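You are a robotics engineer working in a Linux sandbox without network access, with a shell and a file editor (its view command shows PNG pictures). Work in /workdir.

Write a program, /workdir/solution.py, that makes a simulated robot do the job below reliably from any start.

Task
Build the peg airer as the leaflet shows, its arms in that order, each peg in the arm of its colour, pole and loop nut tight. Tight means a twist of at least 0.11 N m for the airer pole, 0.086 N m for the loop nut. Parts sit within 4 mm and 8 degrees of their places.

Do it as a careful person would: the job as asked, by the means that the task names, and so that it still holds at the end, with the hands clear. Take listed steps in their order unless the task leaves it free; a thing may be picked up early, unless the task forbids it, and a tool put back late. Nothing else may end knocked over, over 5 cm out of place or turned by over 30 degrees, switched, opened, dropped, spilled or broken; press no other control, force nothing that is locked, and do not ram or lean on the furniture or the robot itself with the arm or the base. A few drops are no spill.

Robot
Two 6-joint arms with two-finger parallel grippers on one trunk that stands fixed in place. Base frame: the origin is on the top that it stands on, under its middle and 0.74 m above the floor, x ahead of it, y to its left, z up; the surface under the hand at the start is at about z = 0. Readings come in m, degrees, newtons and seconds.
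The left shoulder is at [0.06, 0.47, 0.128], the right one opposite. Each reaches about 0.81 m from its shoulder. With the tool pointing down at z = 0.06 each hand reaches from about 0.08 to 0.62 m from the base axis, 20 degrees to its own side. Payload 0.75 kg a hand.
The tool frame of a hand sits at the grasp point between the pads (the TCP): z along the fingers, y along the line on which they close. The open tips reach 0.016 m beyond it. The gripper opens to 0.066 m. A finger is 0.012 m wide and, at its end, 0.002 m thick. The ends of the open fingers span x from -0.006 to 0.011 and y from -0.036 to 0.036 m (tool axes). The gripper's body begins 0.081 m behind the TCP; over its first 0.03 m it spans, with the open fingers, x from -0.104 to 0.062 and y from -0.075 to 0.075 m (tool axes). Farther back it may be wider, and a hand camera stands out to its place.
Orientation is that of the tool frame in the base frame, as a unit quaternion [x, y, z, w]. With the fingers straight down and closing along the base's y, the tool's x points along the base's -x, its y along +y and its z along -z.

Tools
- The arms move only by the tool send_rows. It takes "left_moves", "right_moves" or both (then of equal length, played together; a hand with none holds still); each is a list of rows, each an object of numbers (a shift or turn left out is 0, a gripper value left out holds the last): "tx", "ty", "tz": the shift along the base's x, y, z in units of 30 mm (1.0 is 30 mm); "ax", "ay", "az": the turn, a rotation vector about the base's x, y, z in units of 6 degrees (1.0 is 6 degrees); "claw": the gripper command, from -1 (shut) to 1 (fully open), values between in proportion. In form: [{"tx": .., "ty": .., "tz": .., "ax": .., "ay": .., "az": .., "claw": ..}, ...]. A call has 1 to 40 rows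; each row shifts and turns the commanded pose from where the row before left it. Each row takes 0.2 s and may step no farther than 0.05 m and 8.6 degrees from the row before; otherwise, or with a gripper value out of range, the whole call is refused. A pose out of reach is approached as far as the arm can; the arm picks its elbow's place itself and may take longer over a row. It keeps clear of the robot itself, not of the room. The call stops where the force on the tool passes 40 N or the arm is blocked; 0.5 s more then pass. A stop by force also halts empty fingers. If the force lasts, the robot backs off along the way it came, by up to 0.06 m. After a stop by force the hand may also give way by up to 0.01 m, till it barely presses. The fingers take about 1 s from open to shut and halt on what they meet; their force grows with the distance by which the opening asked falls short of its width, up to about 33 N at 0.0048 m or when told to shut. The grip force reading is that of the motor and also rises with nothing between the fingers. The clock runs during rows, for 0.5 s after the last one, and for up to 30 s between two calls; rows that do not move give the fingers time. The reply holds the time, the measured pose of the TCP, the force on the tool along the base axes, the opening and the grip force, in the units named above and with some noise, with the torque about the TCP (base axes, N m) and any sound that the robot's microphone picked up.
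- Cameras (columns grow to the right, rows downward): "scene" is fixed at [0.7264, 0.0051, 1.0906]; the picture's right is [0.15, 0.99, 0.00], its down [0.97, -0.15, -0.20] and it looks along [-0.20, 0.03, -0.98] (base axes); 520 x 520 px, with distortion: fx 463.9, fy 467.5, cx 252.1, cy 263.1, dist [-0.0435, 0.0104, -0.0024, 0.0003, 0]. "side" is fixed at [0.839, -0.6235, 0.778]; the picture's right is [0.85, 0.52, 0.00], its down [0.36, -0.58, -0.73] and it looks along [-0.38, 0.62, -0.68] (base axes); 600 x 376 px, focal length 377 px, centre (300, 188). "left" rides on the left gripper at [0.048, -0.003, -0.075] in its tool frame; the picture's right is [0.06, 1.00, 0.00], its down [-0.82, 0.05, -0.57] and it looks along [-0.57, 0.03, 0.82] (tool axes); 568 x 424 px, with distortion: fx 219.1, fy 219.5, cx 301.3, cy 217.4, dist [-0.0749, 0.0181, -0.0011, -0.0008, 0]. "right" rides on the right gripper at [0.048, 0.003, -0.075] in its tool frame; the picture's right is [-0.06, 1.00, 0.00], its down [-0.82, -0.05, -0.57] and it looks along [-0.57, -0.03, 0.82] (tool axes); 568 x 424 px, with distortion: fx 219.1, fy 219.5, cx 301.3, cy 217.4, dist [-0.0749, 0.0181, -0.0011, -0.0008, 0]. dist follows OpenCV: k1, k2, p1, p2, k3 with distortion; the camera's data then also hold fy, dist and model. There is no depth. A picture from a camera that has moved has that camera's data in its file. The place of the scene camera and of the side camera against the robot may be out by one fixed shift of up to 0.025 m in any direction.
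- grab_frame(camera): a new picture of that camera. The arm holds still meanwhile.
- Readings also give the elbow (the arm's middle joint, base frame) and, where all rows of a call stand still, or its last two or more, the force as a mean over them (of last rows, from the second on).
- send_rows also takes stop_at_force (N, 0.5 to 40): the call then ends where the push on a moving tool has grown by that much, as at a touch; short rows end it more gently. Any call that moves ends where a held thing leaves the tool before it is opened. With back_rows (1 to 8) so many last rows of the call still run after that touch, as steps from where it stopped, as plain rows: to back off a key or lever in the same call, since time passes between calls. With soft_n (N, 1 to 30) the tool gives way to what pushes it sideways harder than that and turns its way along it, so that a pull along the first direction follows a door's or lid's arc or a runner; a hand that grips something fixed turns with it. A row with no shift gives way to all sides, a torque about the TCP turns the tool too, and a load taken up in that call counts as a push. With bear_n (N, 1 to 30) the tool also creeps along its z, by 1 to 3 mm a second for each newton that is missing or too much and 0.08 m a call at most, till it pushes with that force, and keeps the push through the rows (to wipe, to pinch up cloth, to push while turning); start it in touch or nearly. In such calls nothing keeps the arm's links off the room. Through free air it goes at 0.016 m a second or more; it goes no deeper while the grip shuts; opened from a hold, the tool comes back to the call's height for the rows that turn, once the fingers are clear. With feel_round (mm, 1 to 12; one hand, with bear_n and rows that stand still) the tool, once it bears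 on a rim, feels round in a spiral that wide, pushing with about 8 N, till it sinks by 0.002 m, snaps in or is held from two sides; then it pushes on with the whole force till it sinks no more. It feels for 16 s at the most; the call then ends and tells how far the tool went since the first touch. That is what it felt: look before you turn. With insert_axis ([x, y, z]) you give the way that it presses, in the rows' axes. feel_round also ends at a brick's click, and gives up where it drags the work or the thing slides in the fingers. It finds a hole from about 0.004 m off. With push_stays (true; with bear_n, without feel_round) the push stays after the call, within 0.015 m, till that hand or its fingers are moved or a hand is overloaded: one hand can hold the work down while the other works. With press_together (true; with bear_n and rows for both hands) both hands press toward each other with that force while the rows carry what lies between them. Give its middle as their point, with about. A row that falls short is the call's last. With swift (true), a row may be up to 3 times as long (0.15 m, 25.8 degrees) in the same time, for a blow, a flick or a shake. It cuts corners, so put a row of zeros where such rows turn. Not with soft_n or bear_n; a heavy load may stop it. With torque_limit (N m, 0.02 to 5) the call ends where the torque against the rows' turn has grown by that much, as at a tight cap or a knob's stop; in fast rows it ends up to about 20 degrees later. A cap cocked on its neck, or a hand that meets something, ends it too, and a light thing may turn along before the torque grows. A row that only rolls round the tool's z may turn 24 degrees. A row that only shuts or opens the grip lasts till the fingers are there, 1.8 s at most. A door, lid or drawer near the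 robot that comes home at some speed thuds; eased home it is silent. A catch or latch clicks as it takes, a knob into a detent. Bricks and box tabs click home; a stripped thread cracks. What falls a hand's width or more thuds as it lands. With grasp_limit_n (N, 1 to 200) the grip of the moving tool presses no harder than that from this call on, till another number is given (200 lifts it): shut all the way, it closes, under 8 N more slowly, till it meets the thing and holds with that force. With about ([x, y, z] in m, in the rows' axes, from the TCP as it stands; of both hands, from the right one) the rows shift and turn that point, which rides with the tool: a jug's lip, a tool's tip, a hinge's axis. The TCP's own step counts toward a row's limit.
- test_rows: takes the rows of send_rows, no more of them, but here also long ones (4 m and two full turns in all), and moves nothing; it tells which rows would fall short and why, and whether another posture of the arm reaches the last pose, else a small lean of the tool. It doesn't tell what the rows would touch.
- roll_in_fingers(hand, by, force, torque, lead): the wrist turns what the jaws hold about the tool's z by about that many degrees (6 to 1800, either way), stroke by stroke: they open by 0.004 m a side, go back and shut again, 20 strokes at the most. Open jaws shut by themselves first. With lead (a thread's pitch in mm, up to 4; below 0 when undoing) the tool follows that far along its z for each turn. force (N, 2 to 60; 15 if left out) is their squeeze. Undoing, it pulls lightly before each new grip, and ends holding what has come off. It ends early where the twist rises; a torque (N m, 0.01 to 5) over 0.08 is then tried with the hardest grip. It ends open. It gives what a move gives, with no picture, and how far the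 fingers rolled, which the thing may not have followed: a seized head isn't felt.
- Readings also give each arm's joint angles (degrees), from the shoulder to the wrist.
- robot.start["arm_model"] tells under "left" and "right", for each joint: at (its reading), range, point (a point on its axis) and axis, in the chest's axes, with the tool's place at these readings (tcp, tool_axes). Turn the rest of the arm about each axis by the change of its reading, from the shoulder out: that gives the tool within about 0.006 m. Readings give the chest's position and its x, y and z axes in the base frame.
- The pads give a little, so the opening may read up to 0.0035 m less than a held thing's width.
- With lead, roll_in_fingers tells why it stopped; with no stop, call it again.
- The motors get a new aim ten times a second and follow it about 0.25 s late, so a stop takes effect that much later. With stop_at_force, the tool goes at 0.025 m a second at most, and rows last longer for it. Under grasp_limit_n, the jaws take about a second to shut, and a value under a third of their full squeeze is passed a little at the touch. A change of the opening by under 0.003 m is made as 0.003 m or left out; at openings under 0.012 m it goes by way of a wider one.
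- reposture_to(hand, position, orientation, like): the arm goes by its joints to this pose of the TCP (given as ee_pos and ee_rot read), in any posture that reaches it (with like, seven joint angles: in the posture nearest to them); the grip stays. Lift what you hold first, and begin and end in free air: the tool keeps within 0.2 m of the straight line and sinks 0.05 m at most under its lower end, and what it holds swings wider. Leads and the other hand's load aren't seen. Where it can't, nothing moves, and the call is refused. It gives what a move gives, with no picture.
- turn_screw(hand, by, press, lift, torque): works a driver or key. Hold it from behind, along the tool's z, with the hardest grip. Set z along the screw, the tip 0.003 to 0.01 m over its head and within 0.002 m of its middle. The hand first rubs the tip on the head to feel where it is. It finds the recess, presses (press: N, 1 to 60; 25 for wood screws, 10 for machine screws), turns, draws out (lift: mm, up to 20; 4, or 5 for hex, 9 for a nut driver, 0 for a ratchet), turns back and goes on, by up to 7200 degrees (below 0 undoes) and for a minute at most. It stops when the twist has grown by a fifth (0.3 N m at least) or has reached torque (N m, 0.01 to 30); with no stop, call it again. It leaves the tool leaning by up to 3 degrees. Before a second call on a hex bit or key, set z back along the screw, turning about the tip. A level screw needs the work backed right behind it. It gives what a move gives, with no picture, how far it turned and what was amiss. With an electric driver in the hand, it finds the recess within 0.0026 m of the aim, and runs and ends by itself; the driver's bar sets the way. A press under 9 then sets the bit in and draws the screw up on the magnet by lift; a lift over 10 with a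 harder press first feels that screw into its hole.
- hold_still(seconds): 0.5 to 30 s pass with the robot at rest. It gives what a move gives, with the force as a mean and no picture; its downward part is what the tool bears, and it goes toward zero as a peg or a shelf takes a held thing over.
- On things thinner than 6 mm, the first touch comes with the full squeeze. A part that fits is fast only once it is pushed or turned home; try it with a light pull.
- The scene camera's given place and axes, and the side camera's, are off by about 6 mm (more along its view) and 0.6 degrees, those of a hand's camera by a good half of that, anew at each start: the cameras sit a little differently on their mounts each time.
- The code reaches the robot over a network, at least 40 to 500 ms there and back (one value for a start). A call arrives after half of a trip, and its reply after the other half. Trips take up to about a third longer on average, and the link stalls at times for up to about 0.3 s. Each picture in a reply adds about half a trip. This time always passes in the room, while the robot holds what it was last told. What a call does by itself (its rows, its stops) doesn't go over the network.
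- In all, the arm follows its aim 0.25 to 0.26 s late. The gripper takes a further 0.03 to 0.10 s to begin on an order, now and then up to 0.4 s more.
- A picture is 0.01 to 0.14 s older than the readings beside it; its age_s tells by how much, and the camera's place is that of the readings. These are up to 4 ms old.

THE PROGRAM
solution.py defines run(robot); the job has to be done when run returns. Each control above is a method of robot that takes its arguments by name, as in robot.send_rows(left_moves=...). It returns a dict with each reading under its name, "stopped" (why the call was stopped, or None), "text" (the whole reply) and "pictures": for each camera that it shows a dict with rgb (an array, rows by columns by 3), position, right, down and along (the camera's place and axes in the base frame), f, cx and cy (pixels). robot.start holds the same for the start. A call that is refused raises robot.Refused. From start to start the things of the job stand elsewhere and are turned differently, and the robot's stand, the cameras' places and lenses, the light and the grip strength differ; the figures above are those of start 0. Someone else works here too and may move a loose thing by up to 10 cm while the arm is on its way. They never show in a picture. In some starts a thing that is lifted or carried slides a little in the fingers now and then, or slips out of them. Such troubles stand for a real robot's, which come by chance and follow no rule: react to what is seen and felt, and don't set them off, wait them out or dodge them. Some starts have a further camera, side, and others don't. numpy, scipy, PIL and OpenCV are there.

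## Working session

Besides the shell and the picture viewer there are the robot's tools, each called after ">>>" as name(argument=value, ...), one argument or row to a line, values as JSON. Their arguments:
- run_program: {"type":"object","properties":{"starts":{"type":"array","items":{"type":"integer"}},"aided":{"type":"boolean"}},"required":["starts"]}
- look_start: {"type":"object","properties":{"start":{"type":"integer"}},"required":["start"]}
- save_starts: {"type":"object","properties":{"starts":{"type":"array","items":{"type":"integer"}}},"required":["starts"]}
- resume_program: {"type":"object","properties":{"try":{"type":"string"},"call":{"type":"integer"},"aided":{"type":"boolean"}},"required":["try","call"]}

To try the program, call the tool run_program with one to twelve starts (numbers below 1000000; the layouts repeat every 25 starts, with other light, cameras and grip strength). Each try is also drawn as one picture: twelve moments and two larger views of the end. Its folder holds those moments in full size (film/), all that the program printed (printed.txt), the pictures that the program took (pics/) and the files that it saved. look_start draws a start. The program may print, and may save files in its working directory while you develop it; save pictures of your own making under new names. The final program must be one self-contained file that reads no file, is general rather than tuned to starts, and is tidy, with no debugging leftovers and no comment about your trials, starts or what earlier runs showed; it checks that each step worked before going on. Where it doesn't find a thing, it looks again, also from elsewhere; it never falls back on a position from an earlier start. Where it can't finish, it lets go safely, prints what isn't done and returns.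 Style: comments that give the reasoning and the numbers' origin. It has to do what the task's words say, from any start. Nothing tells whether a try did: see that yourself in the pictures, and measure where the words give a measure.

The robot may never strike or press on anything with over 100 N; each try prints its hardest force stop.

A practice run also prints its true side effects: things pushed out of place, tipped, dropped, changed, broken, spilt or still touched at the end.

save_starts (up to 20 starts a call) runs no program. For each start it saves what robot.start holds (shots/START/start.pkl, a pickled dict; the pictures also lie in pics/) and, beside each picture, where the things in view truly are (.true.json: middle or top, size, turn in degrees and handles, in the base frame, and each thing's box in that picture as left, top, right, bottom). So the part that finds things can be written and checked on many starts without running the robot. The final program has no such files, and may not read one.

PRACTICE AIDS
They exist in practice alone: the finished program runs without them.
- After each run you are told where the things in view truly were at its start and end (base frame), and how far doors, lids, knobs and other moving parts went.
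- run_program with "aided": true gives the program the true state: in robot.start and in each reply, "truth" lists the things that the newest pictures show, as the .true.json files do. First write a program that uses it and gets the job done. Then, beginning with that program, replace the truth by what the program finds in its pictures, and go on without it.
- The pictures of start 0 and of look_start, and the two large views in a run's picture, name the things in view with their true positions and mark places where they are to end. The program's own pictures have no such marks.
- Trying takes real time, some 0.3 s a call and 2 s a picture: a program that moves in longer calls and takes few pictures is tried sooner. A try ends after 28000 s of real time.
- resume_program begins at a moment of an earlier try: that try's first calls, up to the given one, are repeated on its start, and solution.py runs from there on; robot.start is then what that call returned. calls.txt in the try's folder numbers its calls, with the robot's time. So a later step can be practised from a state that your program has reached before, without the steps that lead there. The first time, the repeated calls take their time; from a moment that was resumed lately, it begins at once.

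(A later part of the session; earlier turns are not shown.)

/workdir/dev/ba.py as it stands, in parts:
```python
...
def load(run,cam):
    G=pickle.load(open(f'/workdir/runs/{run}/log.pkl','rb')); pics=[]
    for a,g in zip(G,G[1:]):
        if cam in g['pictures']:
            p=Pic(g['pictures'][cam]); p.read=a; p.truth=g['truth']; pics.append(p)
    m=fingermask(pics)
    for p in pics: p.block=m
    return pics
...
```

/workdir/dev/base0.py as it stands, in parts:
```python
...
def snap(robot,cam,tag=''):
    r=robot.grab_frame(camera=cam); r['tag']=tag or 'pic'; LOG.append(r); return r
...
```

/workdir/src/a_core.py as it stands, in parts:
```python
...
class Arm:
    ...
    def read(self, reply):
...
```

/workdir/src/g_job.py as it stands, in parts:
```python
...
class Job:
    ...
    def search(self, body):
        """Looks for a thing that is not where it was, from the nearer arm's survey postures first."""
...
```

>>> run_program(
  starts=[129,130,156,137,140,141,147,148],
  aided=true,
)

```text
start 129: the program ran to its end; ended at 1788 s after 1028 calls; force stops 0; side effects: none; picture: runs/041_start129/film.png
truly, at the start (base frame, m): airer foot middle [0.444, -0.008, 0.016], turned 110.0 degrees; airer hub middle [0.498, 0.26, 0.023], turned 90.0 degrees; red airer arm middle [0.606, -0.344, 0.022], turned 102.0 degrees; red swivel peg middle [0.477, 0.163, 0.038], turned 125.0 degrees; yellow airer arm middle [0.474, -0.373, 0.022], turned 102.0 degrees; yellow swivel peg middle [0.67, 0.169, 0.038], turned -108.0 degrees; green airer arm middle [0.562, -0.354, 0.022], turned 102.0 degrees; green swivel peg middle [0.354, 0.374, 0.038], turned -65.0 degrees; blue airer arm middle [0.43, -0.383, 0.022], turned 102.0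 degrees; blue swivel peg middle [0.665, 0.097, 0.038], turned -144.0 degrees; pink airer arm middle [0.518, -0.363, 0.022], turned 102.0 degrees; pink swivel peg middle [0.36, 0.277, 0.038], turned 159.0 degrees; clamp disc middle [0.58, 0.26, 0.01], turned 90.0 degrees; airer pole middle [0.495, 0.39, 0.08], turned 90.0 degrees; loop nut middle [0.58, 0.38, 0.029], turned 90.0 degrees; airer leaflet middle [0.183, 0.018, 0.133], turned 90.0 degrees
truly, at the end (base frame, m): airer foot middle [0.393, 0.058, 0.016], turned 114.0 degrees; airer hub middle [0.393, 0.058, 0.129], turned 147.0 degrees; red airer arm middle [0.48, 0.035, 0.132], turned -15.0 degrees; red swivel peg middle [0.538, 0.019, 0.122], turned -101.0 degrees; yellow airer arm middle [0.443, 0.133, 0.132], turned 56.0 degrees; yellow swivel peg middle [0.477, 0.183, 0.122], turned -135.0 degrees; green airer arm middle [0.338, 0.129, 0.132], turned 128.0 degrees; green swivel peg middle [0.301, 0.176, 0.122], turned -118.0 degrees; blue airer arm middle [0.309, 0.027, 0.132], turned -160.0 degrees; blue swivel peg middle [0.252, 0.007, 0.122], turned 140.0 degrees; pink airer arm middle [0.398, -0.032, 0.132], turned -87.0 degrees; pink swivel peg middle [0.401, -0.092, 0.122], turned -180.0 degrees; clamp disc middle [0.394, 0.058, 0.154], turned 6.0 degrees; airer pole middle [0.393, 0.058, 0.096], turned 138.0 degrees; loop nut middle [0.393, 0.058, 0.185], turned -119.0 degrees; airer parts tray middle [0.507, 0.318, 0.037], turned 90.0 degrees
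['TROUBLE the white nut left the fingers', 'TROUBLE the white nut cannot be picked up']

start 130: the program ran to its end; ended at 1809 s after 1048 calls; force stops 0; side effects: none; picture: runs/041_start130/film.png
truly, at the start (base frame, m): airer foot middle [0.459, 0.034, 0.016], turned 72.0 degrees; airer hub middle [0.525, 0.248, 0.023], turned 86.0 degrees; red airer arm middle [0.547, -0.373, 0.022], turned 82.0 degrees; red swivel peg middle [0.342, 0.16, 0.038], turned 0.0 degrees; yellow airer arm middle [0.413, -0.354, 0.022], turned 82.0 degrees; yellow swivel peg middle [0.347, 0.241, 0.038], turned 43.0 degrees; green airer arm middle [0.502, -0.367, 0.022], turned 82.0 degrees; green swivel peg middle [0.536, 0.436, 0.038], turned -81.0 degrees; blue airer arm middle [0.368, -0.348, 0.022], turned 82.0 degrees; blue swivel peg middle [0.482, 0.184, 0.038], turned -3.0 degrees; pink airer arm middle [0.457, -0.36, 0.022], turned 82.0 degrees; pink swivel peg middle [0.434, 0.474, 0.038], turned -73.0 degrees; clamp disc middle [0.607, 0.243, 0.01], turned 86.0 degrees; airer pole middle [0.531, 0.378, 0.08], turned 86.0 degrees; loop nut middle [0.615, 0.362, 0.029], turned 86.0 degrees; airer leaflet middle [0.19, 0.011, 0.133], turned 90.0 degrees
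truly, at the end (base frame, m): airer foot middle [0.405, 0.071, 0.016], turned 68.0 degrees; airer hub middle [0.405, 0.071, 0.129], turned 142.0 degrees; red airer arm middle [0.49, 0.041, 0.132], turned -19.0 degrees; red swivel peg middle [0.547, 0.021, 0.122], turned 79.0 degrees; yellow airer arm middle [0.46, 0.142, 0.132], turned 53.0 degrees; yellow swivel peg middle [0.497, 0.19, 0.122], turned 157.0 degrees; green airer arm middle [0.357, 0.146, 0.132], turned 122.0 degrees; green swivel peg middle [0.325, 0.198, 0.122], turned -111.0 degrees; blue airer arm middle [0.319, 0.046, 0.132], turned -164.0 degrees; blue swivel peg middle [0.26, 0.03, 0.122], turned 77.0 degrees; pink airer arm middle [0.405, -0.019, 0.132], turned -89.0 degrees; pink swivel peg middle [0.406, -0.079, 0.122], turned -8.0 degrees; clamp disc middle [0.406, 0.071, 0.154], turned 44.0 degrees; airer pole middle [0.405, 0.071, 0.096], turned 10.0 degrees; loop nut middle [0.405, 0.071, 0.185], turned 136.0 degrees; airer arm tray middle [0.469, -0.366, 0.012], turned 82.0 degrees
['TROUBLE the white pole slid down to a thinner part']

start 156: the program ran to its end; ended at 1554 s after 953 calls; force stops 0; side effects: none; picture: runs/041_start156/film.png
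truly, at the start (base frame, m): airer foot middle [0.439, -0.037, 0.016], turned 84.0 degrees; airer hub middle [0.498, 0.21, 0.023], turned 90.0 degrees; red airer arm middle [0.556, -0.423, 0.022], turned 74.0 degrees; red swivel peg middle [0.566, 0.112, 0.038], turned 78.0 degrees; yellow airer arm middle [0.426, -0.386, 0.022], turned 74.0 degrees; yellow swivel peg middle [0.415, 0.143, 0.038], turned 30.0 degrees; green airer arm middle [0.512, -0.411, 0.022], turned 74.0 degrees; green swivel peg middle [0.666, 0.347, 0.038], turned -111.0 degrees; blue airer arm middle [0.383, -0.374, 0.022], turned 74.0 degrees; blue swivel peg middle [0.349, 0.125, 0.038], turned 66.0 degrees; pink airer arm middle [0.469, -0.399, 0.022], turned 74.0 degrees; pink swivel peg middle [0.665, 0.294, 0.038], turned 43.0 degrees; clamp disc middle [0.58, 0.21, 0.01], turned 90.0 degrees; airer pole middle [0.495, 0.34, 0.08], turned 90.0 degrees; loop nut middle [0.58, 0.33, 0.029], turned 90.0 degrees; airer leaflet middle [0.187, -0.066, 0.133], turned 92.0 degrees
truly, at the end (base frame, m): airer foot middle [0.396, 0.067, 0.016], turned 89.0 degrees; airer hub middle [0.395, 0.067, 0.129], turned -2.0 degrees; red airer arm middle [0.48, 0.037, 0.132], turned -20.0 degrees; red swivel peg middle [0.537, 0.017, 0.122], turned 108.0 degrees; yellow airer arm middle [0.45, 0.139, 0.132], turned 53.0 degrees; yellow swivel peg middle [0.486, 0.187, 0.122], turned 55.0 degrees; green airer arm middle [0.346, 0.142, 0.132], turned 124.0 degrees; green swivel peg middle [0.312, 0.191, 0.122], turned -120.0 degrees; blue airer arm middle [0.308, 0.045, 0.132], turned -167.0 degrees; blue swivel peg middle [0.249, 0.031, 0.122], turned -1.0 degrees; pink airer arm middle [0.394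, -0.023, 0.132], turned -91.0 degrees; pink swivel peg middle [0.392, -0.083, 0.122], turned 59.0 degrees; clamp disc middle [0.395, 0.067, 0.154], turned 59.0 degrees; airer pole middle [0.396, 0.067, 0.096], turned 107.0 degrees; loop nut middle [0.396, 0.067, 0.185], turned 42.0 degrees; airer arm tray middle [0.48, -0.405, 0.012], turned 74.0 degrees
['TROUBLE the white hub left the fingers']

start 137: the program ran to its end; ended at 1579 s after 925 calls; force stops 0; side effects: none; picture: runs/041_start137/film.png
truly, at the start (base frame, m): airer foot middle [0.475, 0.002, 0.016], turned 98.0 degrees; airer hub middle [0.498, 0.26, 0.023], turned 90.0 degrees; red airer arm middle [0.582, -0.32, 0.022], turned 82.0 degrees; red swivel peg middle [0.63, 0.185, 0.038], turned 67.0 degrees; yellow airer arm middle [0.448, -0.301, 0.022], turned 82.0 degrees; yellow swivel peg middle [0.579, 0.472, 0.038], turned -60.0 degrees; green airer arm middle [0.537, -0.314, 0.022], turned 82.0 degrees; green swivel peg middle [0.445, 0.17, 0.038], turned 105.0 degrees; blue airer arm middle [0.404, -0.294, 0.022], turned 82.0 degrees; blue swivel peg middle [0.415, 0.479, 0.038], turned 98.0 degrees; pink airer arm middle [0.493, -0.307, 0.022], turned 82.0 degrees; pink swivel peg middle [0.581, 0.173, 0.038], turned -150.0 degrees; clamp disc middle [0.58, 0.26, 0.01], turned 90.0 degrees; airer pole middle [0.495, 0.39, 0.08], turned 90.0 degrees; loop nut middle [0.58, 0.38, 0.029], turned 90.0 degrees; airer leaflet middle [0.176, 0.02, 0.133], turned 89.0 degrees
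truly, at the end (base frame, m): airer foot middle [0.389, 0.056, 0.016], turned 98.0 degrees; airer hub middle [0.39, 0.056, 0.129], turned -77.0 degrees; red airer arm middle [0.472, 0.021, 0.132], turned -23.0 degrees; red swivel peg middle [0.528, -0.002, 0.122], turned 91.0 degrees; yellow airer arm middle [0.449, 0.124, 0.132], turned 49.0 degrees; yellow swivel peg middle [0.488, 0.17, 0.122], turned -118.0 degrees; green airer arm middle [0.343, 0.134, 0.132], turned 121.0 degrees; green swivel peg middle [0.312, 0.185, 0.122], turned 107.0 degrees; blue airer arm middle [0.301, 0.037, 0.132], turned -168.0 degrees; blue swivel peg middle [0.242, 0.024, 0.123], turned 38.0 degrees; pink airer arm middle [0.382, -0.033, 0.132], turned -95.0 degrees; pink swivel peg middle [0.377, -0.094, 0.123], turned -90.0 degrees; clamp disc middle [0.389, 0.056, 0.154], turned -159.0 degrees; airer pole middle [0.389, 0.056, 0.096], turned -69.0 degrees; loop nut middle [0.389, 0.056, 0.185], turned -46.0 degrees; airer parts tray middle [0.506, 0.319, 0.037], turned 91.0 degrees
[]

start 140: the program ran to its end; ended at 1538 s after 948 calls; force stops 0; side effects: none; picture: runs/041_start140/film.png
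truly, at the start (base frame, m): airer foot middle [0.477, -0.049, 0.016], turned 67.0 degrees; airer hub middle [0.53, 0.203, 0.023], turned 95.0 degrees; red airer arm middle [0.582, -0.37, 0.022], turned 100.0 degrees; red swivel peg middle [0.49, 0.444, 0.038], turned -127.0 degrees; yellow airer arm middle [0.449, -0.394, 0.022], turned 100.0 degrees; yellow swivel peg middle [0.356, 0.198, 0.038], turned -171.0 degrees; green airer arm middle [0.538, -0.378, 0.022], turned 100.0 degrees; green swivel peg middle [0.683, 0.345, 0.038], turned -45.0 degrees; blue airer arm middle [0.405, -0.402, 0.022], turned 100.0 degrees; blue swivel peg middle [0.333, 0.346, 0.038], turned -136.0 degrees; pink airer arm middle [0.494, -0.386, 0.022], turned 100.0 degrees; pink swivel peg middle [0.326, 0.403, 0.038], turned 9.0 degrees; clamp disc middle [0.611, 0.21, 0.01], turned 95.0 degrees; airer pole middle [0.515, 0.332, 0.08], turned 95.0 degrees; loop nut middle [0.601, 0.33, 0.029], turned 95.0 degrees; airer leaflet middle [0.193, -0.031, 0.133], turned 90.0 degrees
truly, at the end (base frame, m): airer foot middle [0.409, 0.062, 0.016], turned 71.0 degrees; airer hub middle [0.409, 0.061, 0.129], turned 137.0 degrees; red airer arm middle [0.491, 0.024, 0.132], turned -25.0 degrees; red swivel peg middle [0.545, -0.001, 0.122], turned -69.0 degrees; yellow airer arm middle [0.471, 0.127, 0.132], turned 46.0 degrees; yellow swivel peg middle [0.513, 0.17, 0.122], turned -106.0 degrees; green airer arm middle [0.366, 0.141, 0.132], turned 118.0 degrees; green swivel peg middle [0.337, 0.194, 0.123], turned -83.0 degrees; blue airer arm middle [0.32, 0.045, 0.132], turned -170.0 degrees; blue swivel peg middle [0.261, 0.035, 0.122], turned 174.0 degrees; pink airer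 arm middle [0.396, -0.027, 0.132], turned -99.0 degrees; pink swivel peg middle [0.387, -0.087, 0.122], turned -90.0 degrees; clamp disc middle [0.409, 0.062, 0.154], turned -159.0 degrees; airer pole middle [0.409, 0.062, 0.096], turned -173.0 degrees; loop nut middle [0.409, 0.062, 0.185], turned 39.0 degrees; airer arm tray middle [0.506, -0.387, 0.012], turned 100.0 degrees
['TROUBLE the slate foot left the fingers']

start 141: the program ran to its end; ended at 1675 s after 948 calls; force stops 0; side effects: none; picture: runs/041_start141/film.png
truly, at the start (base frame, m): airer foot middle [0.492, 0.029, 0.016], turned 120.0 degrees; airer hub middle [0.498, 0.26, 0.023], turned 90.0 degrees; red airer arm middle [0.576, -0.329, 0.022], turned 78.0 degrees; red swivel peg middle [0.364, 0.233, 0.038], turned -15.0 degrees; yellow airer arm middle [0.444, -0.3, 0.022], turned 78.0 degrees; yellow swivel peg middle [0.328, 0.456, 0.038], turned 47.0 degrees; green airer arm middle [0.532, -0.32, 0.022], turned 78.0 degrees; green swivel peg middle [0.654, 0.391, 0.016], turned 61.0 degrees; blue airer arm middle [0.4, -0.291, 0.022], turned 78.0 degrees; blue swivel peg middle [0.354, 0.298, 0.038], turned 57.0 degrees; pink airer arm middle [0.488, -0.31, 0.022], turned 78.0 degrees; pink swivel peg middle [0.597, 0.464, 0.038], turned 151.0 degrees; clamp disc middle [0.58, 0.26, 0.01], turned 90.0 degrees; airer pole middle [0.495, 0.39, 0.08], turned 90.0 degrees; loop nut middle [0.58, 0.38, 0.029], turned 90.0 degrees; airer leaflet middle [0.18, 0.029, 0.133], turned 92.0 degrees
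truly, at the end (base frame, m): airer foot middle [0.396, 0.057, 0.016], turned 110.0 degrees; airer hub middle [0.396, 0.057, 0.129], turned 134.0 degrees; red airer arm middle [0.474, 0.013, 0.132], turned -29.0 degrees; red swivel peg middle [0.527, -0.016, 0.122], turned 99.0 degrees; yellow airer arm middle [0.461, 0.118, 0.132], turned 43.0 degrees; yellow swivel peg middle [0.505, 0.16, 0.122], turned 20.0 degrees; green airer arm middle [0.36, 0.139, 0.132], turned 113.0 degrees; green swivel peg middle [0.336, 0.194, 0.122], turned 0.0 degrees; blue airer arm middle [0.306, 0.048, 0.132], turned -175.0 degrees; blue swivel peg middle [0.245, 0.042, 0.123], turned -34.0 degrees; pink airer arm middle [0.379, -0.032, 0.132], turned -101.0 degrees; pink swivel peg middle [0.368, -0.091, 0.122], turned 26.0 degrees; clamp disc middle [0.395, 0.056, 0.154], turned 88.0 degrees; airer pole middle [0.396, 0.057, 0.096], turned 124.0 degrees; loop nut middle [0.396, 0.057, 0.185], turned -65.0 degrees; airer parts tray middle [0.509, 0.32, 0.037], turned 90.0 degrees
[]

start 147: the program ran to its end; ended at 1859 s after 979 calls; force stops 0; side effects: none; picture: runs/041_start147/film.png
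truly, at the start (base frame, m): airer foot middle [0.488, -0.021, 0.016], turned 67.0 degrees; airer hub middle [0.51, 0.249, 0.023], turned 84.0 degrees; red airer arm middle [0.575, -0.352, 0.022], turned 82.0 degrees; red swivel peg middle [0.373, 0.237, 0.038], turned -74.0 degrees; yellow airer arm middle [0.441, -0.333, 0.022], turned 82.0 degrees; yellow swivel peg middle [0.377, 0.341, 0.038], turned -44.0 degrees; green airer arm middle [0.53, -0.346, 0.022], turned 82.0 degrees; green swivel peg middle [0.343, 0.174, 0.038], turned 52.0 degrees; blue airer arm middle [0.396, -0.327, 0.022], turned 82.0 degrees; blue swivel peg middle [0.558, 0.437, 0.038], turned 120.0 degrees; pink airer arm middle [0.485, -0.34, 0.022], turned 82.0 degrees; pink swivel peg middle [0.593, 0.172, 0.016], turned -36.0 degrees; clamp disc middle [0.592, 0.241, 0.01], turned 84.0 degrees; airer pole middle [0.52, 0.379, 0.08], turned 84.0 degrees; loop nut middle [0.604, 0.36, 0.029], turned 84.0 degrees; airer leaflet middle [0.177, 0.03, 0.133], turned 95.0 degrees
truly, at the end (base frame, m): airer foot middle [0.39, 0.053, 0.016], turned 71.0 degrees; airer hub middle [0.389, 0.052, 0.129], turned 133.0 degrees; red airer arm middle [0.468, 0.009, 0.132], turned -29.0 degrees; red swivel peg middle [0.521, -0.02, 0.122], turned -67.0 degrees; yellow airer arm middle [0.456, 0.114, 0.132], turned 43.0 degrees; yellow swivel peg middle [0.5, 0.155, 0.122], turned -63.0 degrees; green airer arm middle [0.355, 0.135, 0.132], turned 112.0 degrees; green swivel peg middle [0.332, 0.191, 0.122], turned 10.0 degrees; blue airer arm middle [0.3, 0.044, 0.132], turned -175.0 degrees; blue swivel peg middle [0.24, 0.038, 0.122], turned -31.0 degrees; pink airer arm middle [0.374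, -0.036, 0.132], turned -100.0 degrees; pink swivel peg middle [0.364, -0.095, 0.122], turned 38.0 degrees; clamp disc middle [0.39, 0.052, 0.154], turned 75.0 degrees; airer pole middle [0.39, 0.053, 0.096], turned 57.0 degrees; loop nut middle [0.39, 0.053, 0.185], turned -78.0 degrees; airer arm tray middle [0.497, -0.345, 0.012], turned 82.0 degrees
['TROUBLE the yellow arm left the fingers']

start 148: the program ran to its end; ended at 1688 s after 1018 calls; force stops 0; side effects: none; picture: runs/041_start148/film.png
truly, at the start (base frame, m): airer foot middle [0.464, -0.042, 0.016], turned 73.0 degrees; airer hub middle [0.485, 0.253, 0.023], turned 92.0 degrees; red airer arm middle [0.589, -0.304, 0.022], turned 84.0 degrees; red swivel peg middle [0.629, 0.152, 0.038], turned 157.0 degrees; yellow airer arm middle [0.455, -0.29, 0.022], turned 84.0 degrees; yellow swivel peg middle [0.319, 0.192, 0.038], turned -110.0 degrees; green airer arm middle [0.544, -0.3, 0.022], turned 84.0 degrees; green swivel peg middle [0.669, 0.224, 0.038], turned -38.0 degrees; blue airer arm middle [0.41, -0.286, 0.022], turned 84.0 degrees; blue swivel peg middle [0.339, 0.444, 0.038], turned -91.0 degrees; pink airer arm middle [0.5, -0.295, 0.022], turned 84.0 degrees; pink swivel peg middle [0.434, 0.446, 0.017], turned -78.0 degrees; clamp disc middle [0.567, 0.257, 0.01], turned 92.0 degrees; airer pole middle [0.477, 0.383, 0.08], turned 92.0 degrees; loop nut middle [0.562, 0.377, 0.029], turned 92.0 degrees; airer leaflet middle [0.172, 0.035, 0.133], turned 86.0 degrees
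truly, at the end (base frame, m): airer foot middle [0.388, 0.049, 0.016], turned 74.0 degrees; airer hub middle [0.389, 0.049, 0.129], turned -80.0 degrees; red airer arm middle [0.47, 0.01, 0.132], turned -25.0 degrees; red swivel peg middle [0.524, -0.015, 0.122], turned 167.0 degrees; yellow airer arm middle [0.451, 0.114, 0.132], turned 46.0 degrees; yellow swivel peg middle [0.492, 0.158, 0.122], turned -62.0 degrees; green airer arm middle [0.347, 0.129, 0.132], turned 117.0 degrees; green swivel peg middle [0.32, 0.183, 0.122], turned -77.0 degrees; blue airer arm middle [0.3, 0.034, 0.132], turned -170.0 degrees; blue swivel peg middle [0.24, 0.023, 0.122], turned 147.0 degrees; pink airer arm middle [0.375, -0.04, 0.132], turned -99.0 degrees; pink swivel peg middle [0.366, -0.1, 0.123], turned -38.0 degrees; clamp disc middle [0.389, 0.049, 0.154], turned 45.0 degrees; airer pole middle [0.388, 0.049, 0.096], turned 144.0 degrees; loop nut middle [0.388, 0.049, 0.185], turned 130.0 degrees; airer parts tray middle [0.495, 0.316, 0.037], turned 92.0 degrees
[]
```

```bash
cd /workdir; for r in runs/041_*; do python3 - $r <<'E'
import sys,re
L=open(sys.argv[1]+'/log.txt').read().split('\n')
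S=[(i,l) for i,l in enumerate(L) if ' stroke ' in l]
last=[l for k,(i,l) in enumerate(S) if k==len(S)-1 or S[k+1][0]-i>8]
prev=[S[k-1][1] for k,(i,l) in enumerate(S) if k==len(S)-1 or S[k+1][0]-i>8]
f=lambda l:re.search(r'\] (\[.*\]) ([\d.]+)',l).groups()
print(sys.argv[1][-3:],*[f(p)[0][-25:]+f(l)[0][-60:]+f(l)[1] for p,l in zip(prev,last)],sep=' | ')
E
done; grep -B6 -A4 "TROUBLE" runs/041_start140/log.txt | cut -c1-150; grep -B3 -A14 "TROUBLE" runs/041_start147/log.txt | grep -v "refit" | cut -c1-150;  grep -n "nut" runs/041_start129/log.txt | cut -c1-150 | head -22
```

```text
129 | , 0.02, 0.02, 0.03, 0.06][0.07, 0.02, 0.03, 0.15, 0.47]1090.13 | [0.05, 0.02, 0.07, 0.04][0.01, 0.14, 0.12, 0.39, 0.43]2285.15
130 | 2, 0.03, 0.02, 0.04, 0.0][0.07, 0.1, 0.08, 0.23, 0.37]1086.08 | [0.11, 0.05, 0.07, 0.05][0.07, 0.39, 0.53]2184.62
137 | , 0.07, 0.03, 0.05, 0.01][0.04, 0.02, 0.01, 0.03, 0.23, 0.29, 0.33]1146.41 | [0.01, 0.02, 0.06, 0.04][0.04, 0.53]2174.19
140 | , 0.08, 0.06, 0.09, 0.04][0.05, 0.06, 0.04, 0.17, 0.32, 0.31]1099.18 | , 0.18, 0.22, 0.26, 0.21][0.32]2263.57
141 | , 0.03, 0.06, 0.01, 0.02][0.04, 0.03, 0.05, 0.19, 0.29, 0.31]1107.93 | [0.05, 0.0, 0.01, 0.02][0.0, 0.04, 0.31, 0.31]2216.48
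147 | , 0.01, 0.06, 0.06, 0.05][0.04, 0.06, 0.02, 0.13, 0.36, 0.37]1130.81 | [0.04, 0.03, 0.04, 0.07][0.08, 0.03, 0.24, 0.09, 0.67]2229.21
148 | , 0.03, 0.02, 0.04, 0.02][0.0, 0.02, 0.04, 0.22, 0.27, 0.28]1104.15 | [0.06, 0.04, 0.06, 0.03][0.01, 0.38, 0.37]2187.47
156 | , 0.01, 0.07, 0.03, 0.02][0.08, 0.1, 0.03, 0.11, 0.32, 0.33]1129.84 | [0.04, 0.02, -0.01, 0.07][0.04, 0.07, 0.23, 0.27, 0.38]2246.39
170 c81 p28 drag [-71.6 108.6 0. ]
170 c81 p28 plan right 3.02 32 294
177 c83 p29 refit slate foot 0.92  54 [ 0.66 0.44 -0.57 -0.06 0.02 -0. ] | err [0.9, -0.3, -0.6] tilt 0/0
180 c85 p29 settle 0 [-0.6 0.47 0.73]
181 c86 p29 grip slate foot 7.1
189 c89 p29 STOP stopped in row 6 (right hand): the held thing left the tool; the commanded pose is now the measured one 
192 c92 p29 TROUBLE the slate foot left the fingers
195 c95 p29 SEARCH slate foot | err [-0.7, 0.1, 0.0] tilt 0/0
217 c105 p33 refit grey arm tray 0.85  344 [ 0.4 -1.2 0.1 -0.3 -0. -0.2]
217 c105 p33 refit red arm 0.9  262 [-0.1 1.2 -0.2 -0.1 -0. 0.3] | err [-0.3, 1.6, 1.1] tilt 0/0
217 c105 p33 refit yellow arm 0.94  177 [-0.4 1.7 -0.1 -0.1 -0. -0.1] | err [-0.3, 2.3, 1.3] tilt 0/0
618 c313 p53 settle 1 [0.68 0.41 0.03]
620 c314 p53 grip yellow arm 10.9
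626 c317 p53 STOP stopped in row 10 (right hand): the held thing left the tool; the commanded pose is now the measured one 
629 c320 p53 TROUBLE the yellow arm left the fingers
629 c320 p53 mount yellow arm
629 c320 p53 SEARCH yellow arm | err [0.2, 0.0, 0.7] tilt 13/12
669 c331 p57 direct yellow arm 6.35 -22 (0.008, False) 0 False
690 c335 p58 settle 0 [0.3 1. 1.3]
692 c336 p58 grip yellow arm 10.9
206:752 c492 p79 mount white nut
207:752 c492 p79 direct white nut 5.25 10 (0.008, False) 0 False
208:760 c494 p80 refit white nut 0.92  54 [-1.4 -2.8 0. -0. 0. 0.3] | err [0.5, -0.1, 0.4] tilt 0/0
210:765 c498 p80 grip white nut 24.5
214:775 c504 p80 TROUBLE the white nut left the fingers
215:775 c504 p80 mount white nut
216:775 c504 p80 SEARCH white nut | err [2.6, 1.1, -3.3] tilt 107/107
221:791 c513 p84 via white nut [600. 358.4 18. ] -0.17 25.49 144 0.03 0 True
222:828 c515 p85 refit white nut 0.76  46 [-0.2 -5.5 0.2 -2.6 1. -0.8] | err [2.1, -4.7, -2.5] tilt 105/107
223:828 c515 p85 TROUBLE the white nut cannot be picked up
224:828 c515 p85 mount white nut
225:828 c515 p85 SEARCH white nut | err [0.7, 0.1, 0.9] tilt 106/107
232:883 c524 p89 via white nut [300. 398.4 14. ] -0.17 26.56 -136 0.03 0 True
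233:925 c527 p90 refit white nut 0.95  125 [-0.44 -0.53 0.04 0.83 0.07 0.03] | err [0.2, -0.3, 0.7] tilt 107/107
235:930 c531 p90 grip white nut 24.5
236:945 c536 p91 refit white nut 0.22 [2, -10, -4, -6, -10, -14] 72 [ 0.31 0.11 0.43 -0.08 -0.04 0.07] | err [-0.2, 0.8, 0.8] tilt 100/99
237:945 c536 p91 refit white nut 0.22 [2, -16, -16, -10, -10, -14, -18, -19, -21] 72 [ 0.31 0.11 0.43 -0.08 -0.04 0.07] | err [-0.2, 0.8, 0.8] tilt 10
239:953 c543 p91 via white nut [590.8 298.7 18. ] -0.17 28.97 -120 0.03 0 False
240:990 c546 p92 refit white nut 0.89  85 [ 1.6 -0.1 -0.1 -3.8 1.2 0.5] | err [-0.2, -0.2, 1.4] tilt 104/106
242:995 c550 p92 grip white nut 24.5
243:1006 c554 p93 refit white nut 0.67 [36, 21, 20, 11, 23, 19] 71 [ 0.5 -0.5 0.9 0.5 -2.1 -0.3] | err [0.2, -0.3, -0.7] tilt 102/102
245:1015 c562 p93 via white nut [580. 258.4 18. ] -0.17 20.4 104 0.03 0 False
```

View /workdir/runs/041_start147/film.png

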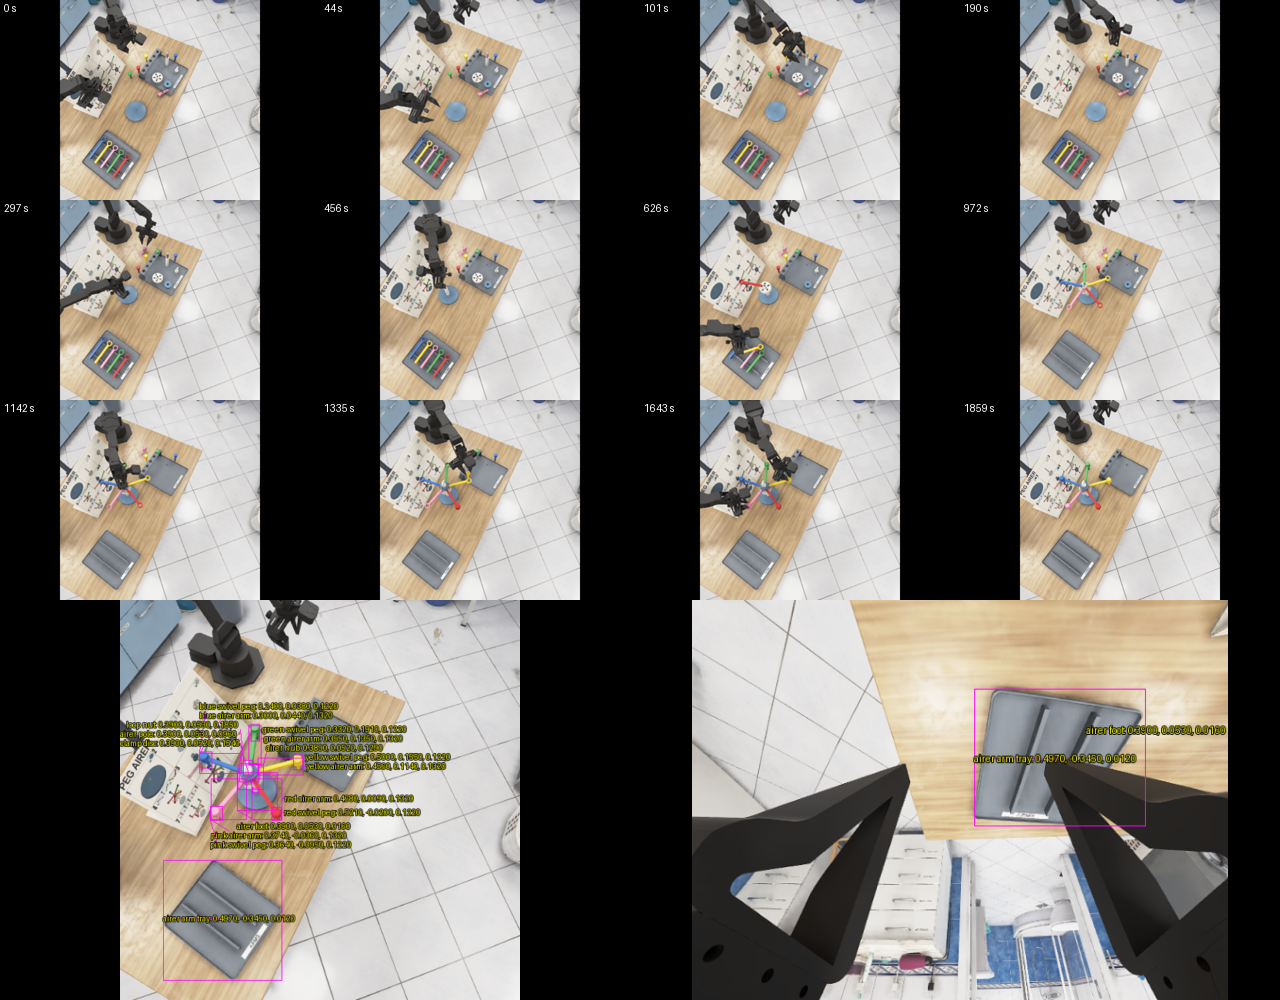

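```bash
cd /workdir && cat src/b_view.py src/c_calib.py; cat dev/ed.py; awk '{ if (length($0)>130) c++ ; if (length($0)>140) d++} END {print c, d}' src/*.py
```

```text
# ---------------------------------------------------------------- pictures

# Corners of one finger in mm: the tool's x, the distance from the pad's face, the tool's z.
BLADE = np.array([(8, 0.5, 16.5), (8, 3, 16.5), (-1, 0.5, 16), (-1, 3, 16), (20, 7, -37), (20, 22, -37),
                  (-28, 7, -54), (-28, 22, -54), (-25, 8, -70), (20, 8, -70)]) * MM
KNUCKLE = np.array([(x, y, z) for x, z in ((12, -33), (20, -37), (23, -44), (22, -70), (0, -70)) for y in (8, 33)]) * MM


def fingers(corners, width):
    return [(corners + Y * width / 2) * [1, side, 1] for side in (1, -1)]


class View:
    def __init__(self, arm, picture):
        self.arm, self.rgb, self.width = arm, np.ascontiguousarray(picture['rgb']), arm.width
        self.focal = np.array([picture['f'], picture.get('fy', picture['f'])])
        self.centre = np.array([picture['cx'], picture['cy']])
        self.lens = np.array(picture.get('dist', np.zeros(5)), float)
        u, _, v = np.linalg.svd(np.c_[picture['right'], picture['down'], picture['along']])
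        given = frame(picture['position'], u @ v)
        before = arm.nominal(arm.q)
        if arm.mount is None:
            arm.mount = inv(before) @ given
        crept = untwist(inv(before) @ given @ inv(arm.mount))
        self.q = arm.q + arm.joint_step(before[:3, :3] @ crept[:3], before[:3, :3] @ crept[3:])
        self.place()
        dark = self.rgb[(self.clear == 0) & (self.rgb.max(2) < 110) & (self.rgb.max(2) > 20)].mean(0)
        self.gain = np.float32((dark.mean() * np.array([1.04, 1, 0.98]) / dark) ** 0.85)
        self.smooth = cv2.GaussianBlur(self.rgb, (0, 0), 0.6)

    def colours(self, uv):
        return sample(self.smooth, uv) * self.gain

    def shows(self, uv):
        return sample(self.clear, uv) > 0

    def place(self):
        self.T = self.arm.camera(self.q)
        hidden = np.zeros(self.rgb.shape[:2], np.uint8)
        for corners in fingers(BLADE, self.width) + fingers(KNUCKLE, self.width):
            C = apply(inv(self.T) @ self.arm.tool(self.q), corners)
            C = C[cv2.convexHull(np.float32(C[:, :2] / C[:, 2:]), returnPoints=False).ravel()]
            outline = np.linspace(C, np.roll(C, -1, 0), 8, axis=1).reshape(-1, 3)
            cv2.fillPoly(hidden, [np.int32(self.pixels(outline))], 1)
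        hidden[0] = hidden[-8:] = hidden[:, 0] = hidden[:, -1] = 1
        self.clear = 1 - cv2.dilate(hidden, np.ones((7, 7)))

    def pixels(self, C):
        x, y = np.moveaxis(C[..., :2] / np.maximum(C[..., 2:], MM), -1, 0)
        k1, k2, p1, p2, k3 = self.lens
        r = np.minimum(x * x + y * y, 5)
        g = 1 + r * (k1 + r * (k2 + r * k3)) + np.clip(2 * (p1 * y + p2 * x), -0.1, 0.1)
        return np.stack([x * g + p2 * r, y * g + p1 * r], -1) * self.focal + self.centre

    def project(self, P):
        return self.pixels(apply(inv(self.T), P))

    def rays(self, uv):
        K = np.array([[self.focal[0], 0, self.centre[0]], [0, self.focal[1], self.centre[1]], [0, 0, 1]])
        flat = cv2.undistortPointsIter(np.reshape(uv, (-1, 1, 2)).astype(float), K, self.lens, None, None, (1, 20, 0))
        return unit(np.c_[flat[:, 0], np.ones(len(flat))])


def sample(image, uv):
    shape = uv.shape[:-1] + image.shape[2:]
    if not uv.size:
        return np.zeros(shape)
    return cv2.remap(image, np.float32(np.clip(uv, -9, 9999)).reshape(len(uv), -1, 2), None, cv2.INTER_LINEAR).reshape(shape)


COLOURS = ('red', 'yellow', 'green', 'blue', 'pink')
# hue, how strictly it is held to, and the saturations between which a pixel comes to count
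HUES = {'red': (0, 4, 0.04, 0.16), 'yellow': (87, 1.2, 0.045, 0.12), 'green': (140, 1.5, 0.02, 0.09),
        'blue': (237, 1.5, 0.085, 0.15), 'pink': (-38, 0.7, 0.002, 0.03), 'slate': (228, 1.2, 0.018, 0.055)}


def likeness(colour, rgb, graded=False):
    r, g, b = np.moveaxis(rgb + 6, -1, 0)
    u, v = (r - g) / (r + g + b), (g - b) / (r + g + b)
    if colour == 'white':
        return np.maximum(1 + 1.5 * np.log(np.minimum(r, b) / 255) - 4 * np.hypot(u, v), -1)
    if colour == 'grey':
        like = 1.4 - np.hypot(u + 0.012, v + 0.02) / 0.06
        return like if graded else np.clip(like, 0, 1)
    hue, strict, none, full = HUES[colour]
    c, s = float(np.cos(hue * DEG)), float(np.sin(hue * DEG))
    tint = c * u + s * v - strict * abs(c * v - s * u)
    bright = (r + g + b) / 500
    if graded:
        like = np.maximum(tint, 0) / full * bright
    else:
        like = np.clip((tint - none) / (full - none), 0, 1)
    if colour == 'pink':
        return like * np.minimum(bright, 1) ** 2 * (1 - likeness('red', rgb))
    return like * (1 - likeness('blue', rgb)) if colour == 'slate' and not graded else like


# ---------------------------------------------------------------- self-calibration

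CAL_SPREAD = np.r_[np.full(3, 5 * MM), np.array([0.5, 0.5, 1, 1, 1, 3, 2, 3]) * DEG, np.full(3, 4 * MM), np.full(3, 0.35 * DEG)]


def bare_wood(view):
    r, g, b = np.moveaxis(np.log(cv2.blur(view.rgb, (3, 3)) * view.gain + 1), 2, 0)
    return cv2.erode(np.uint8((abs(g - b - 0.22) < 0.13) & (abs(r - g - 0.11) < 0.14)) & view.clear, np.ones((9, 9)))


def matched_rays(views):
    sift, found = cv2.SIFT_create(1200, contrastThreshold=0.012), []
    for view in views:
        points, marks = sift.detectAndCompute(cv2.cvtColor(view.rgb, cv2.COLOR_RGB2GRAY), view.clear)
        uv = np.array([p.pt for p in points]) - 0.25
        found.append((view.rays(uv), np.sqrt(marks / marks.sum(1, keepdims=True)), sample(bare_wood(view), uv) > 0))
    which, rays, wooden = [], [], []
    for i, j in itertools.combinations(range(len(views)), 2):
        gap = 1 - found[i][1] @ found[j][1].T
        best, nearest = gap.argmin(1), np.partition(gap, 1, axis=1)
        sure = (nearest[:, 0] < 0.6 * nearest[:, 1]) & (gap.argmin(0)[best] == np.arange(len(best)))
        which += [(i, j)] * sure.sum()
        rays.append(np.stack([found[i][0][sure], found[j][0][best[sure]]], 1))
        wooden.append(found[i][2][sure] & found[j][2][best[sure]])
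    return np.array(which), np.concatenate(rays), np.concatenate(wooden)


def calibrate(arms, views, M=None):
    which, rays, wooden = M or matched_rays(views)
    spread = np.tile(CAL_SPREAD, 2)

    def meet(x):
        cal = dict(zip(arms, (x * spread).reshape(2, -1)))
        T = np.array([view.arm.camera(view.q, cal[view.arm]) for view in views])
        a, b = np.einsum('nkij,nkj->kni', T[which, :3, :3], rays)
        start, end = T[which.T, :3, 3]
        base = end - start
        skew = np.sum(base * np.cross(a, b), 1) / np.hypot(norm(np.cross(base, a)), norm(np.cross(base, b)))
        on_top = start + a * (start[:, 2] / np.maximum(-a[:, 2], 0.1))[:, None]
        off_top = np.sum(unit(on_top - end) * unit(np.cross(b, np.cross(base, b))), 1) / np.sqrt(2)
        across = np.cross(a, b)
        depth = np.sum(np.cross(base, b) * across, 1) / np.maximum(np.sum(across ** 2, 1), 1e-9)
        return np.r_[skew, off_top] * views[0].focal[0], start + a * depth[:, None], depth, norm(across)

    x = np.zeros(len(spread))
    for scale in (12, 8, 6, 4, 3, 2, 1.5, 1, 1, 1, 0.7, 0.7, 0.7, 0.5, 0.5, 0.5, 0.5, 0.5):
        miss, points, depth, parallax = meet(x)
        n = len(points)
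        weight = (depth > 0.1) / (1 + (miss[:n] / scale / 2) ** 2) ** 2
        flat = np.zeros(n)
        if scale <= 1:
            good = (weight > 0.5) & (parallax > 0.15) & (abs(points[:, 2]) < 0.03) & wooden
            normal, offset = main_plane(points[good], 0)
            flat = weight * good / (1 + ((points @ normal - offset) / (3 * MM)) ** 2) ** 2
        weight = np.r_[weight, flat]
        J = np.array([meet(x + step)[0] - miss for step in np.eye(len(x)) * 1e-3]).T / 1e-3
        x -= np.linalg.solve(J.T @ (J * weight[:, None]) + np.eye(len(x)) * (2*scale) ** 2, J.T @ (weight * miss) + x * (2*scale) ** 2)
    for arm, cal in zip(arms, (x * spread).reshape(2, -1)):
        arm.cal = cal
    for view in views:
        view.place()
    note('matches', n, (weight[:n] > 0.5).sum(), (flat > 0.3).sum(), np.median(abs(miss[:n])))
    return points[(weight[:n] > 0.5) & (parallax > 0.15)]


def main_plane(P, slope):
    """The plane (upward normal, offset) that most of the points lie in, of about that slope in degrees."""
    three = P[np.random.default_rng(0).integers(len(P), size=(400, 3))]
    normals = unit(np.cross(three[:, 1] - three[:, 0], three[:, 2] - three[:, 0]))
    near = abs(P @ normals.T - np.sum(normals * three[:, 0], 1)) < 2.5 * MM
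    P = P[near[:, np.argmax(near.sum(0) * (abs(np.arccos(abs(normals[:, 2])) / DEG - slope) < 5))]]
    normal = np.linalg.eigh(np.cov(P.T))[1][:, 0]
    normal *= np.sign(normal[2])
    return normal, normal @ P.mean(0)
def sub(f,a,b,n=1):
    f='/workdir/'+f; s=open(f).read(); assert s.count(a)>=1,(f,a); open(f,'w').write(s.replace(a,b) if n==0 else s.replace(a,b,n))
def cut(f,a,b,new):
    f='/workdir/'+f; s=open(f).read(); i=s.index(a); j=s.index(b,i) if b else len(s); open(f,'w').write(s[:i]+new+s[j:])
A,B,C,D,E,F,G=['src/'+n+'.py' for n in ('a_core','b_view','c_calib','d_shapes','e_find','f_plan','g_job')]
22 6
```

```bash
cd /workdir && cat dev/yaws.py | head -20; cat > /tmp/t8.py <<'E'
import pickle,glob,numpy as np,sys
C=('red','yellow','green','blue','pink')
wrap=lambda d,p=360:(d+p/2)%p-p/2
for d in sorted(sum([glob.glob(f'runs/{r}_*') for r in sys.argv[1:]],[])):
    f,R=pickle.load(open(d+'/rec.pkl','rb'))[:2]; S=pickle.load(open(d+'/snap.pkl','rb')); T={}; p=0; rows={}
    for n,k,r in R:
        if n!='grab_frame': continue
        s=S[p]; p+=1; T.update({t['name']:t for t in r['truth']})
        b=s['built']; na=sum('arm' in x for x in b); npg=sum('peg' in x for x in b)
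        if na<5: continue
        stage='bars' if 'slate disc' not in b else 'nut' if npg==0 else 'pegs' if s['by'][0]!='hover' and 'press' not in rows else 'press'
        h=T['airer hub']; dev=[]
        for c in C:
            v=np.subtract(T[c+' airer arm']['centre'],h['centre']); dev.append(wrap(np.degrees(np.arctan2(v[1],v[0]))-h['yaw']+18,72)*np.pi/180*90)
        rows[stage]=f"{h['yaw']:.0f}"+str(np.round(dev).astype(int).tolist()).replace(' ','')
    if rows: print(d[-3:],*rows.values())
E
python3 /tmp/t8.py 039 040 041; cat runs/0[34]*/log.txt | grep -o "SOUND.*" | sed 's/|.*//' | sort | uniq -c
```

```text
import pickle,sys
for run in sys.argv[1:]:
    f,R=pickle.load(open(f'/workdir/runs/{run}/rec.pkl','rb'))[:2]
    k=0; T={}; last=None; out=[]
    for n,a,r in R:
        if n=='grab_frame':
            k+=1; S={t['name']:t for t in r['truth']}; N=('airer foot','airer pole','airer hub','clamp disc','loop nut')
            if all(n in S for n in N) and S['loop nut']['centre'][2]>.18 and S['loop nut']['centre'][2]<.193:
                y=[round(S[n]['yaw']) for n in N]
                if last is None or max(abs(a-b) for a,b in zip(y,last))>1: out.append(f"p{k} {y}"); last=y
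    print(run,*out)
127 -2[0,-1,0,0,0] -6[0,-3,0,1,1] -6[0,-3,-1,1,1] -17[-1,0,-2,-3,-3]
134 133[-1,0,-1,-1,-1] 132[-1,0,-2,-2,-1] 133[-1,-1,-3,-3,-1] 130[-2,0,-3,-2,0]
146 -72[0,0,0,-1,-1] -81[1,0,0,0,0] -81[1,0,0,0,-1] -85[-1,1,0,0,-1]
157 -73[0,0,0,0,0] -72[0,-1,1,3,3] -71[-2,-3,-2,2,2] -72[-2,-1,-1,1,3]
160 138[0,0,0,0,0] 138[1,0,-1,1,0]
161 140[1,1,0,-1,0] 139[-2,-2,0,2,1] 140[-3,-3,-1,0,-1] 141[-2,-3,-2,1,1]
129 141[0,0,-1,-1,0] 146[0,-1,0,0,0] 147[0,-1,0,0,0] 147[0,-1,-2,-1,0]
130 143[1,1,-1,0,2] 140[1,1,0,0,2] 141[2,1,0,0,2] 142[1,0,-2,0,3]
137 -76[0,0,-1,-1,0] -79[1,1,0,0,0] -79[1,0,0,0,1] -77[0,0,0,-1,0]
140 136[2,1,1,0,1] 136[1,1,0,-1,1] 136[1,1,0,0,-1] 137[1,0,-1,-1,-2]
141 141[-1,-1,-1,0,0] 134[-2,-1,-2,-1,0] 134[-2,-1,-3,-1,-1] 134[-2,-1,-4,-4,-1]
147 138[1,0,0,1,0] 132[1,0,-1,0,1] 133[1,0,0,1,2] 133[1,0,-4,-3,2]
148 -76[0,0,0,-1,-1] -80[-1,-1,0,0,1] -80[-1,-1,0,-1,0] -80[0,1,0,-1,-1]
156 -3[2,0,0,0,1] -2[-1,0,-1,-3,-1] -2[-1,0,-1,-3,-1] -2[1,1,-1,-3,2]
     28 SOUND thud
      1 SOUND thud 
      1 SOUND thud, thud
```

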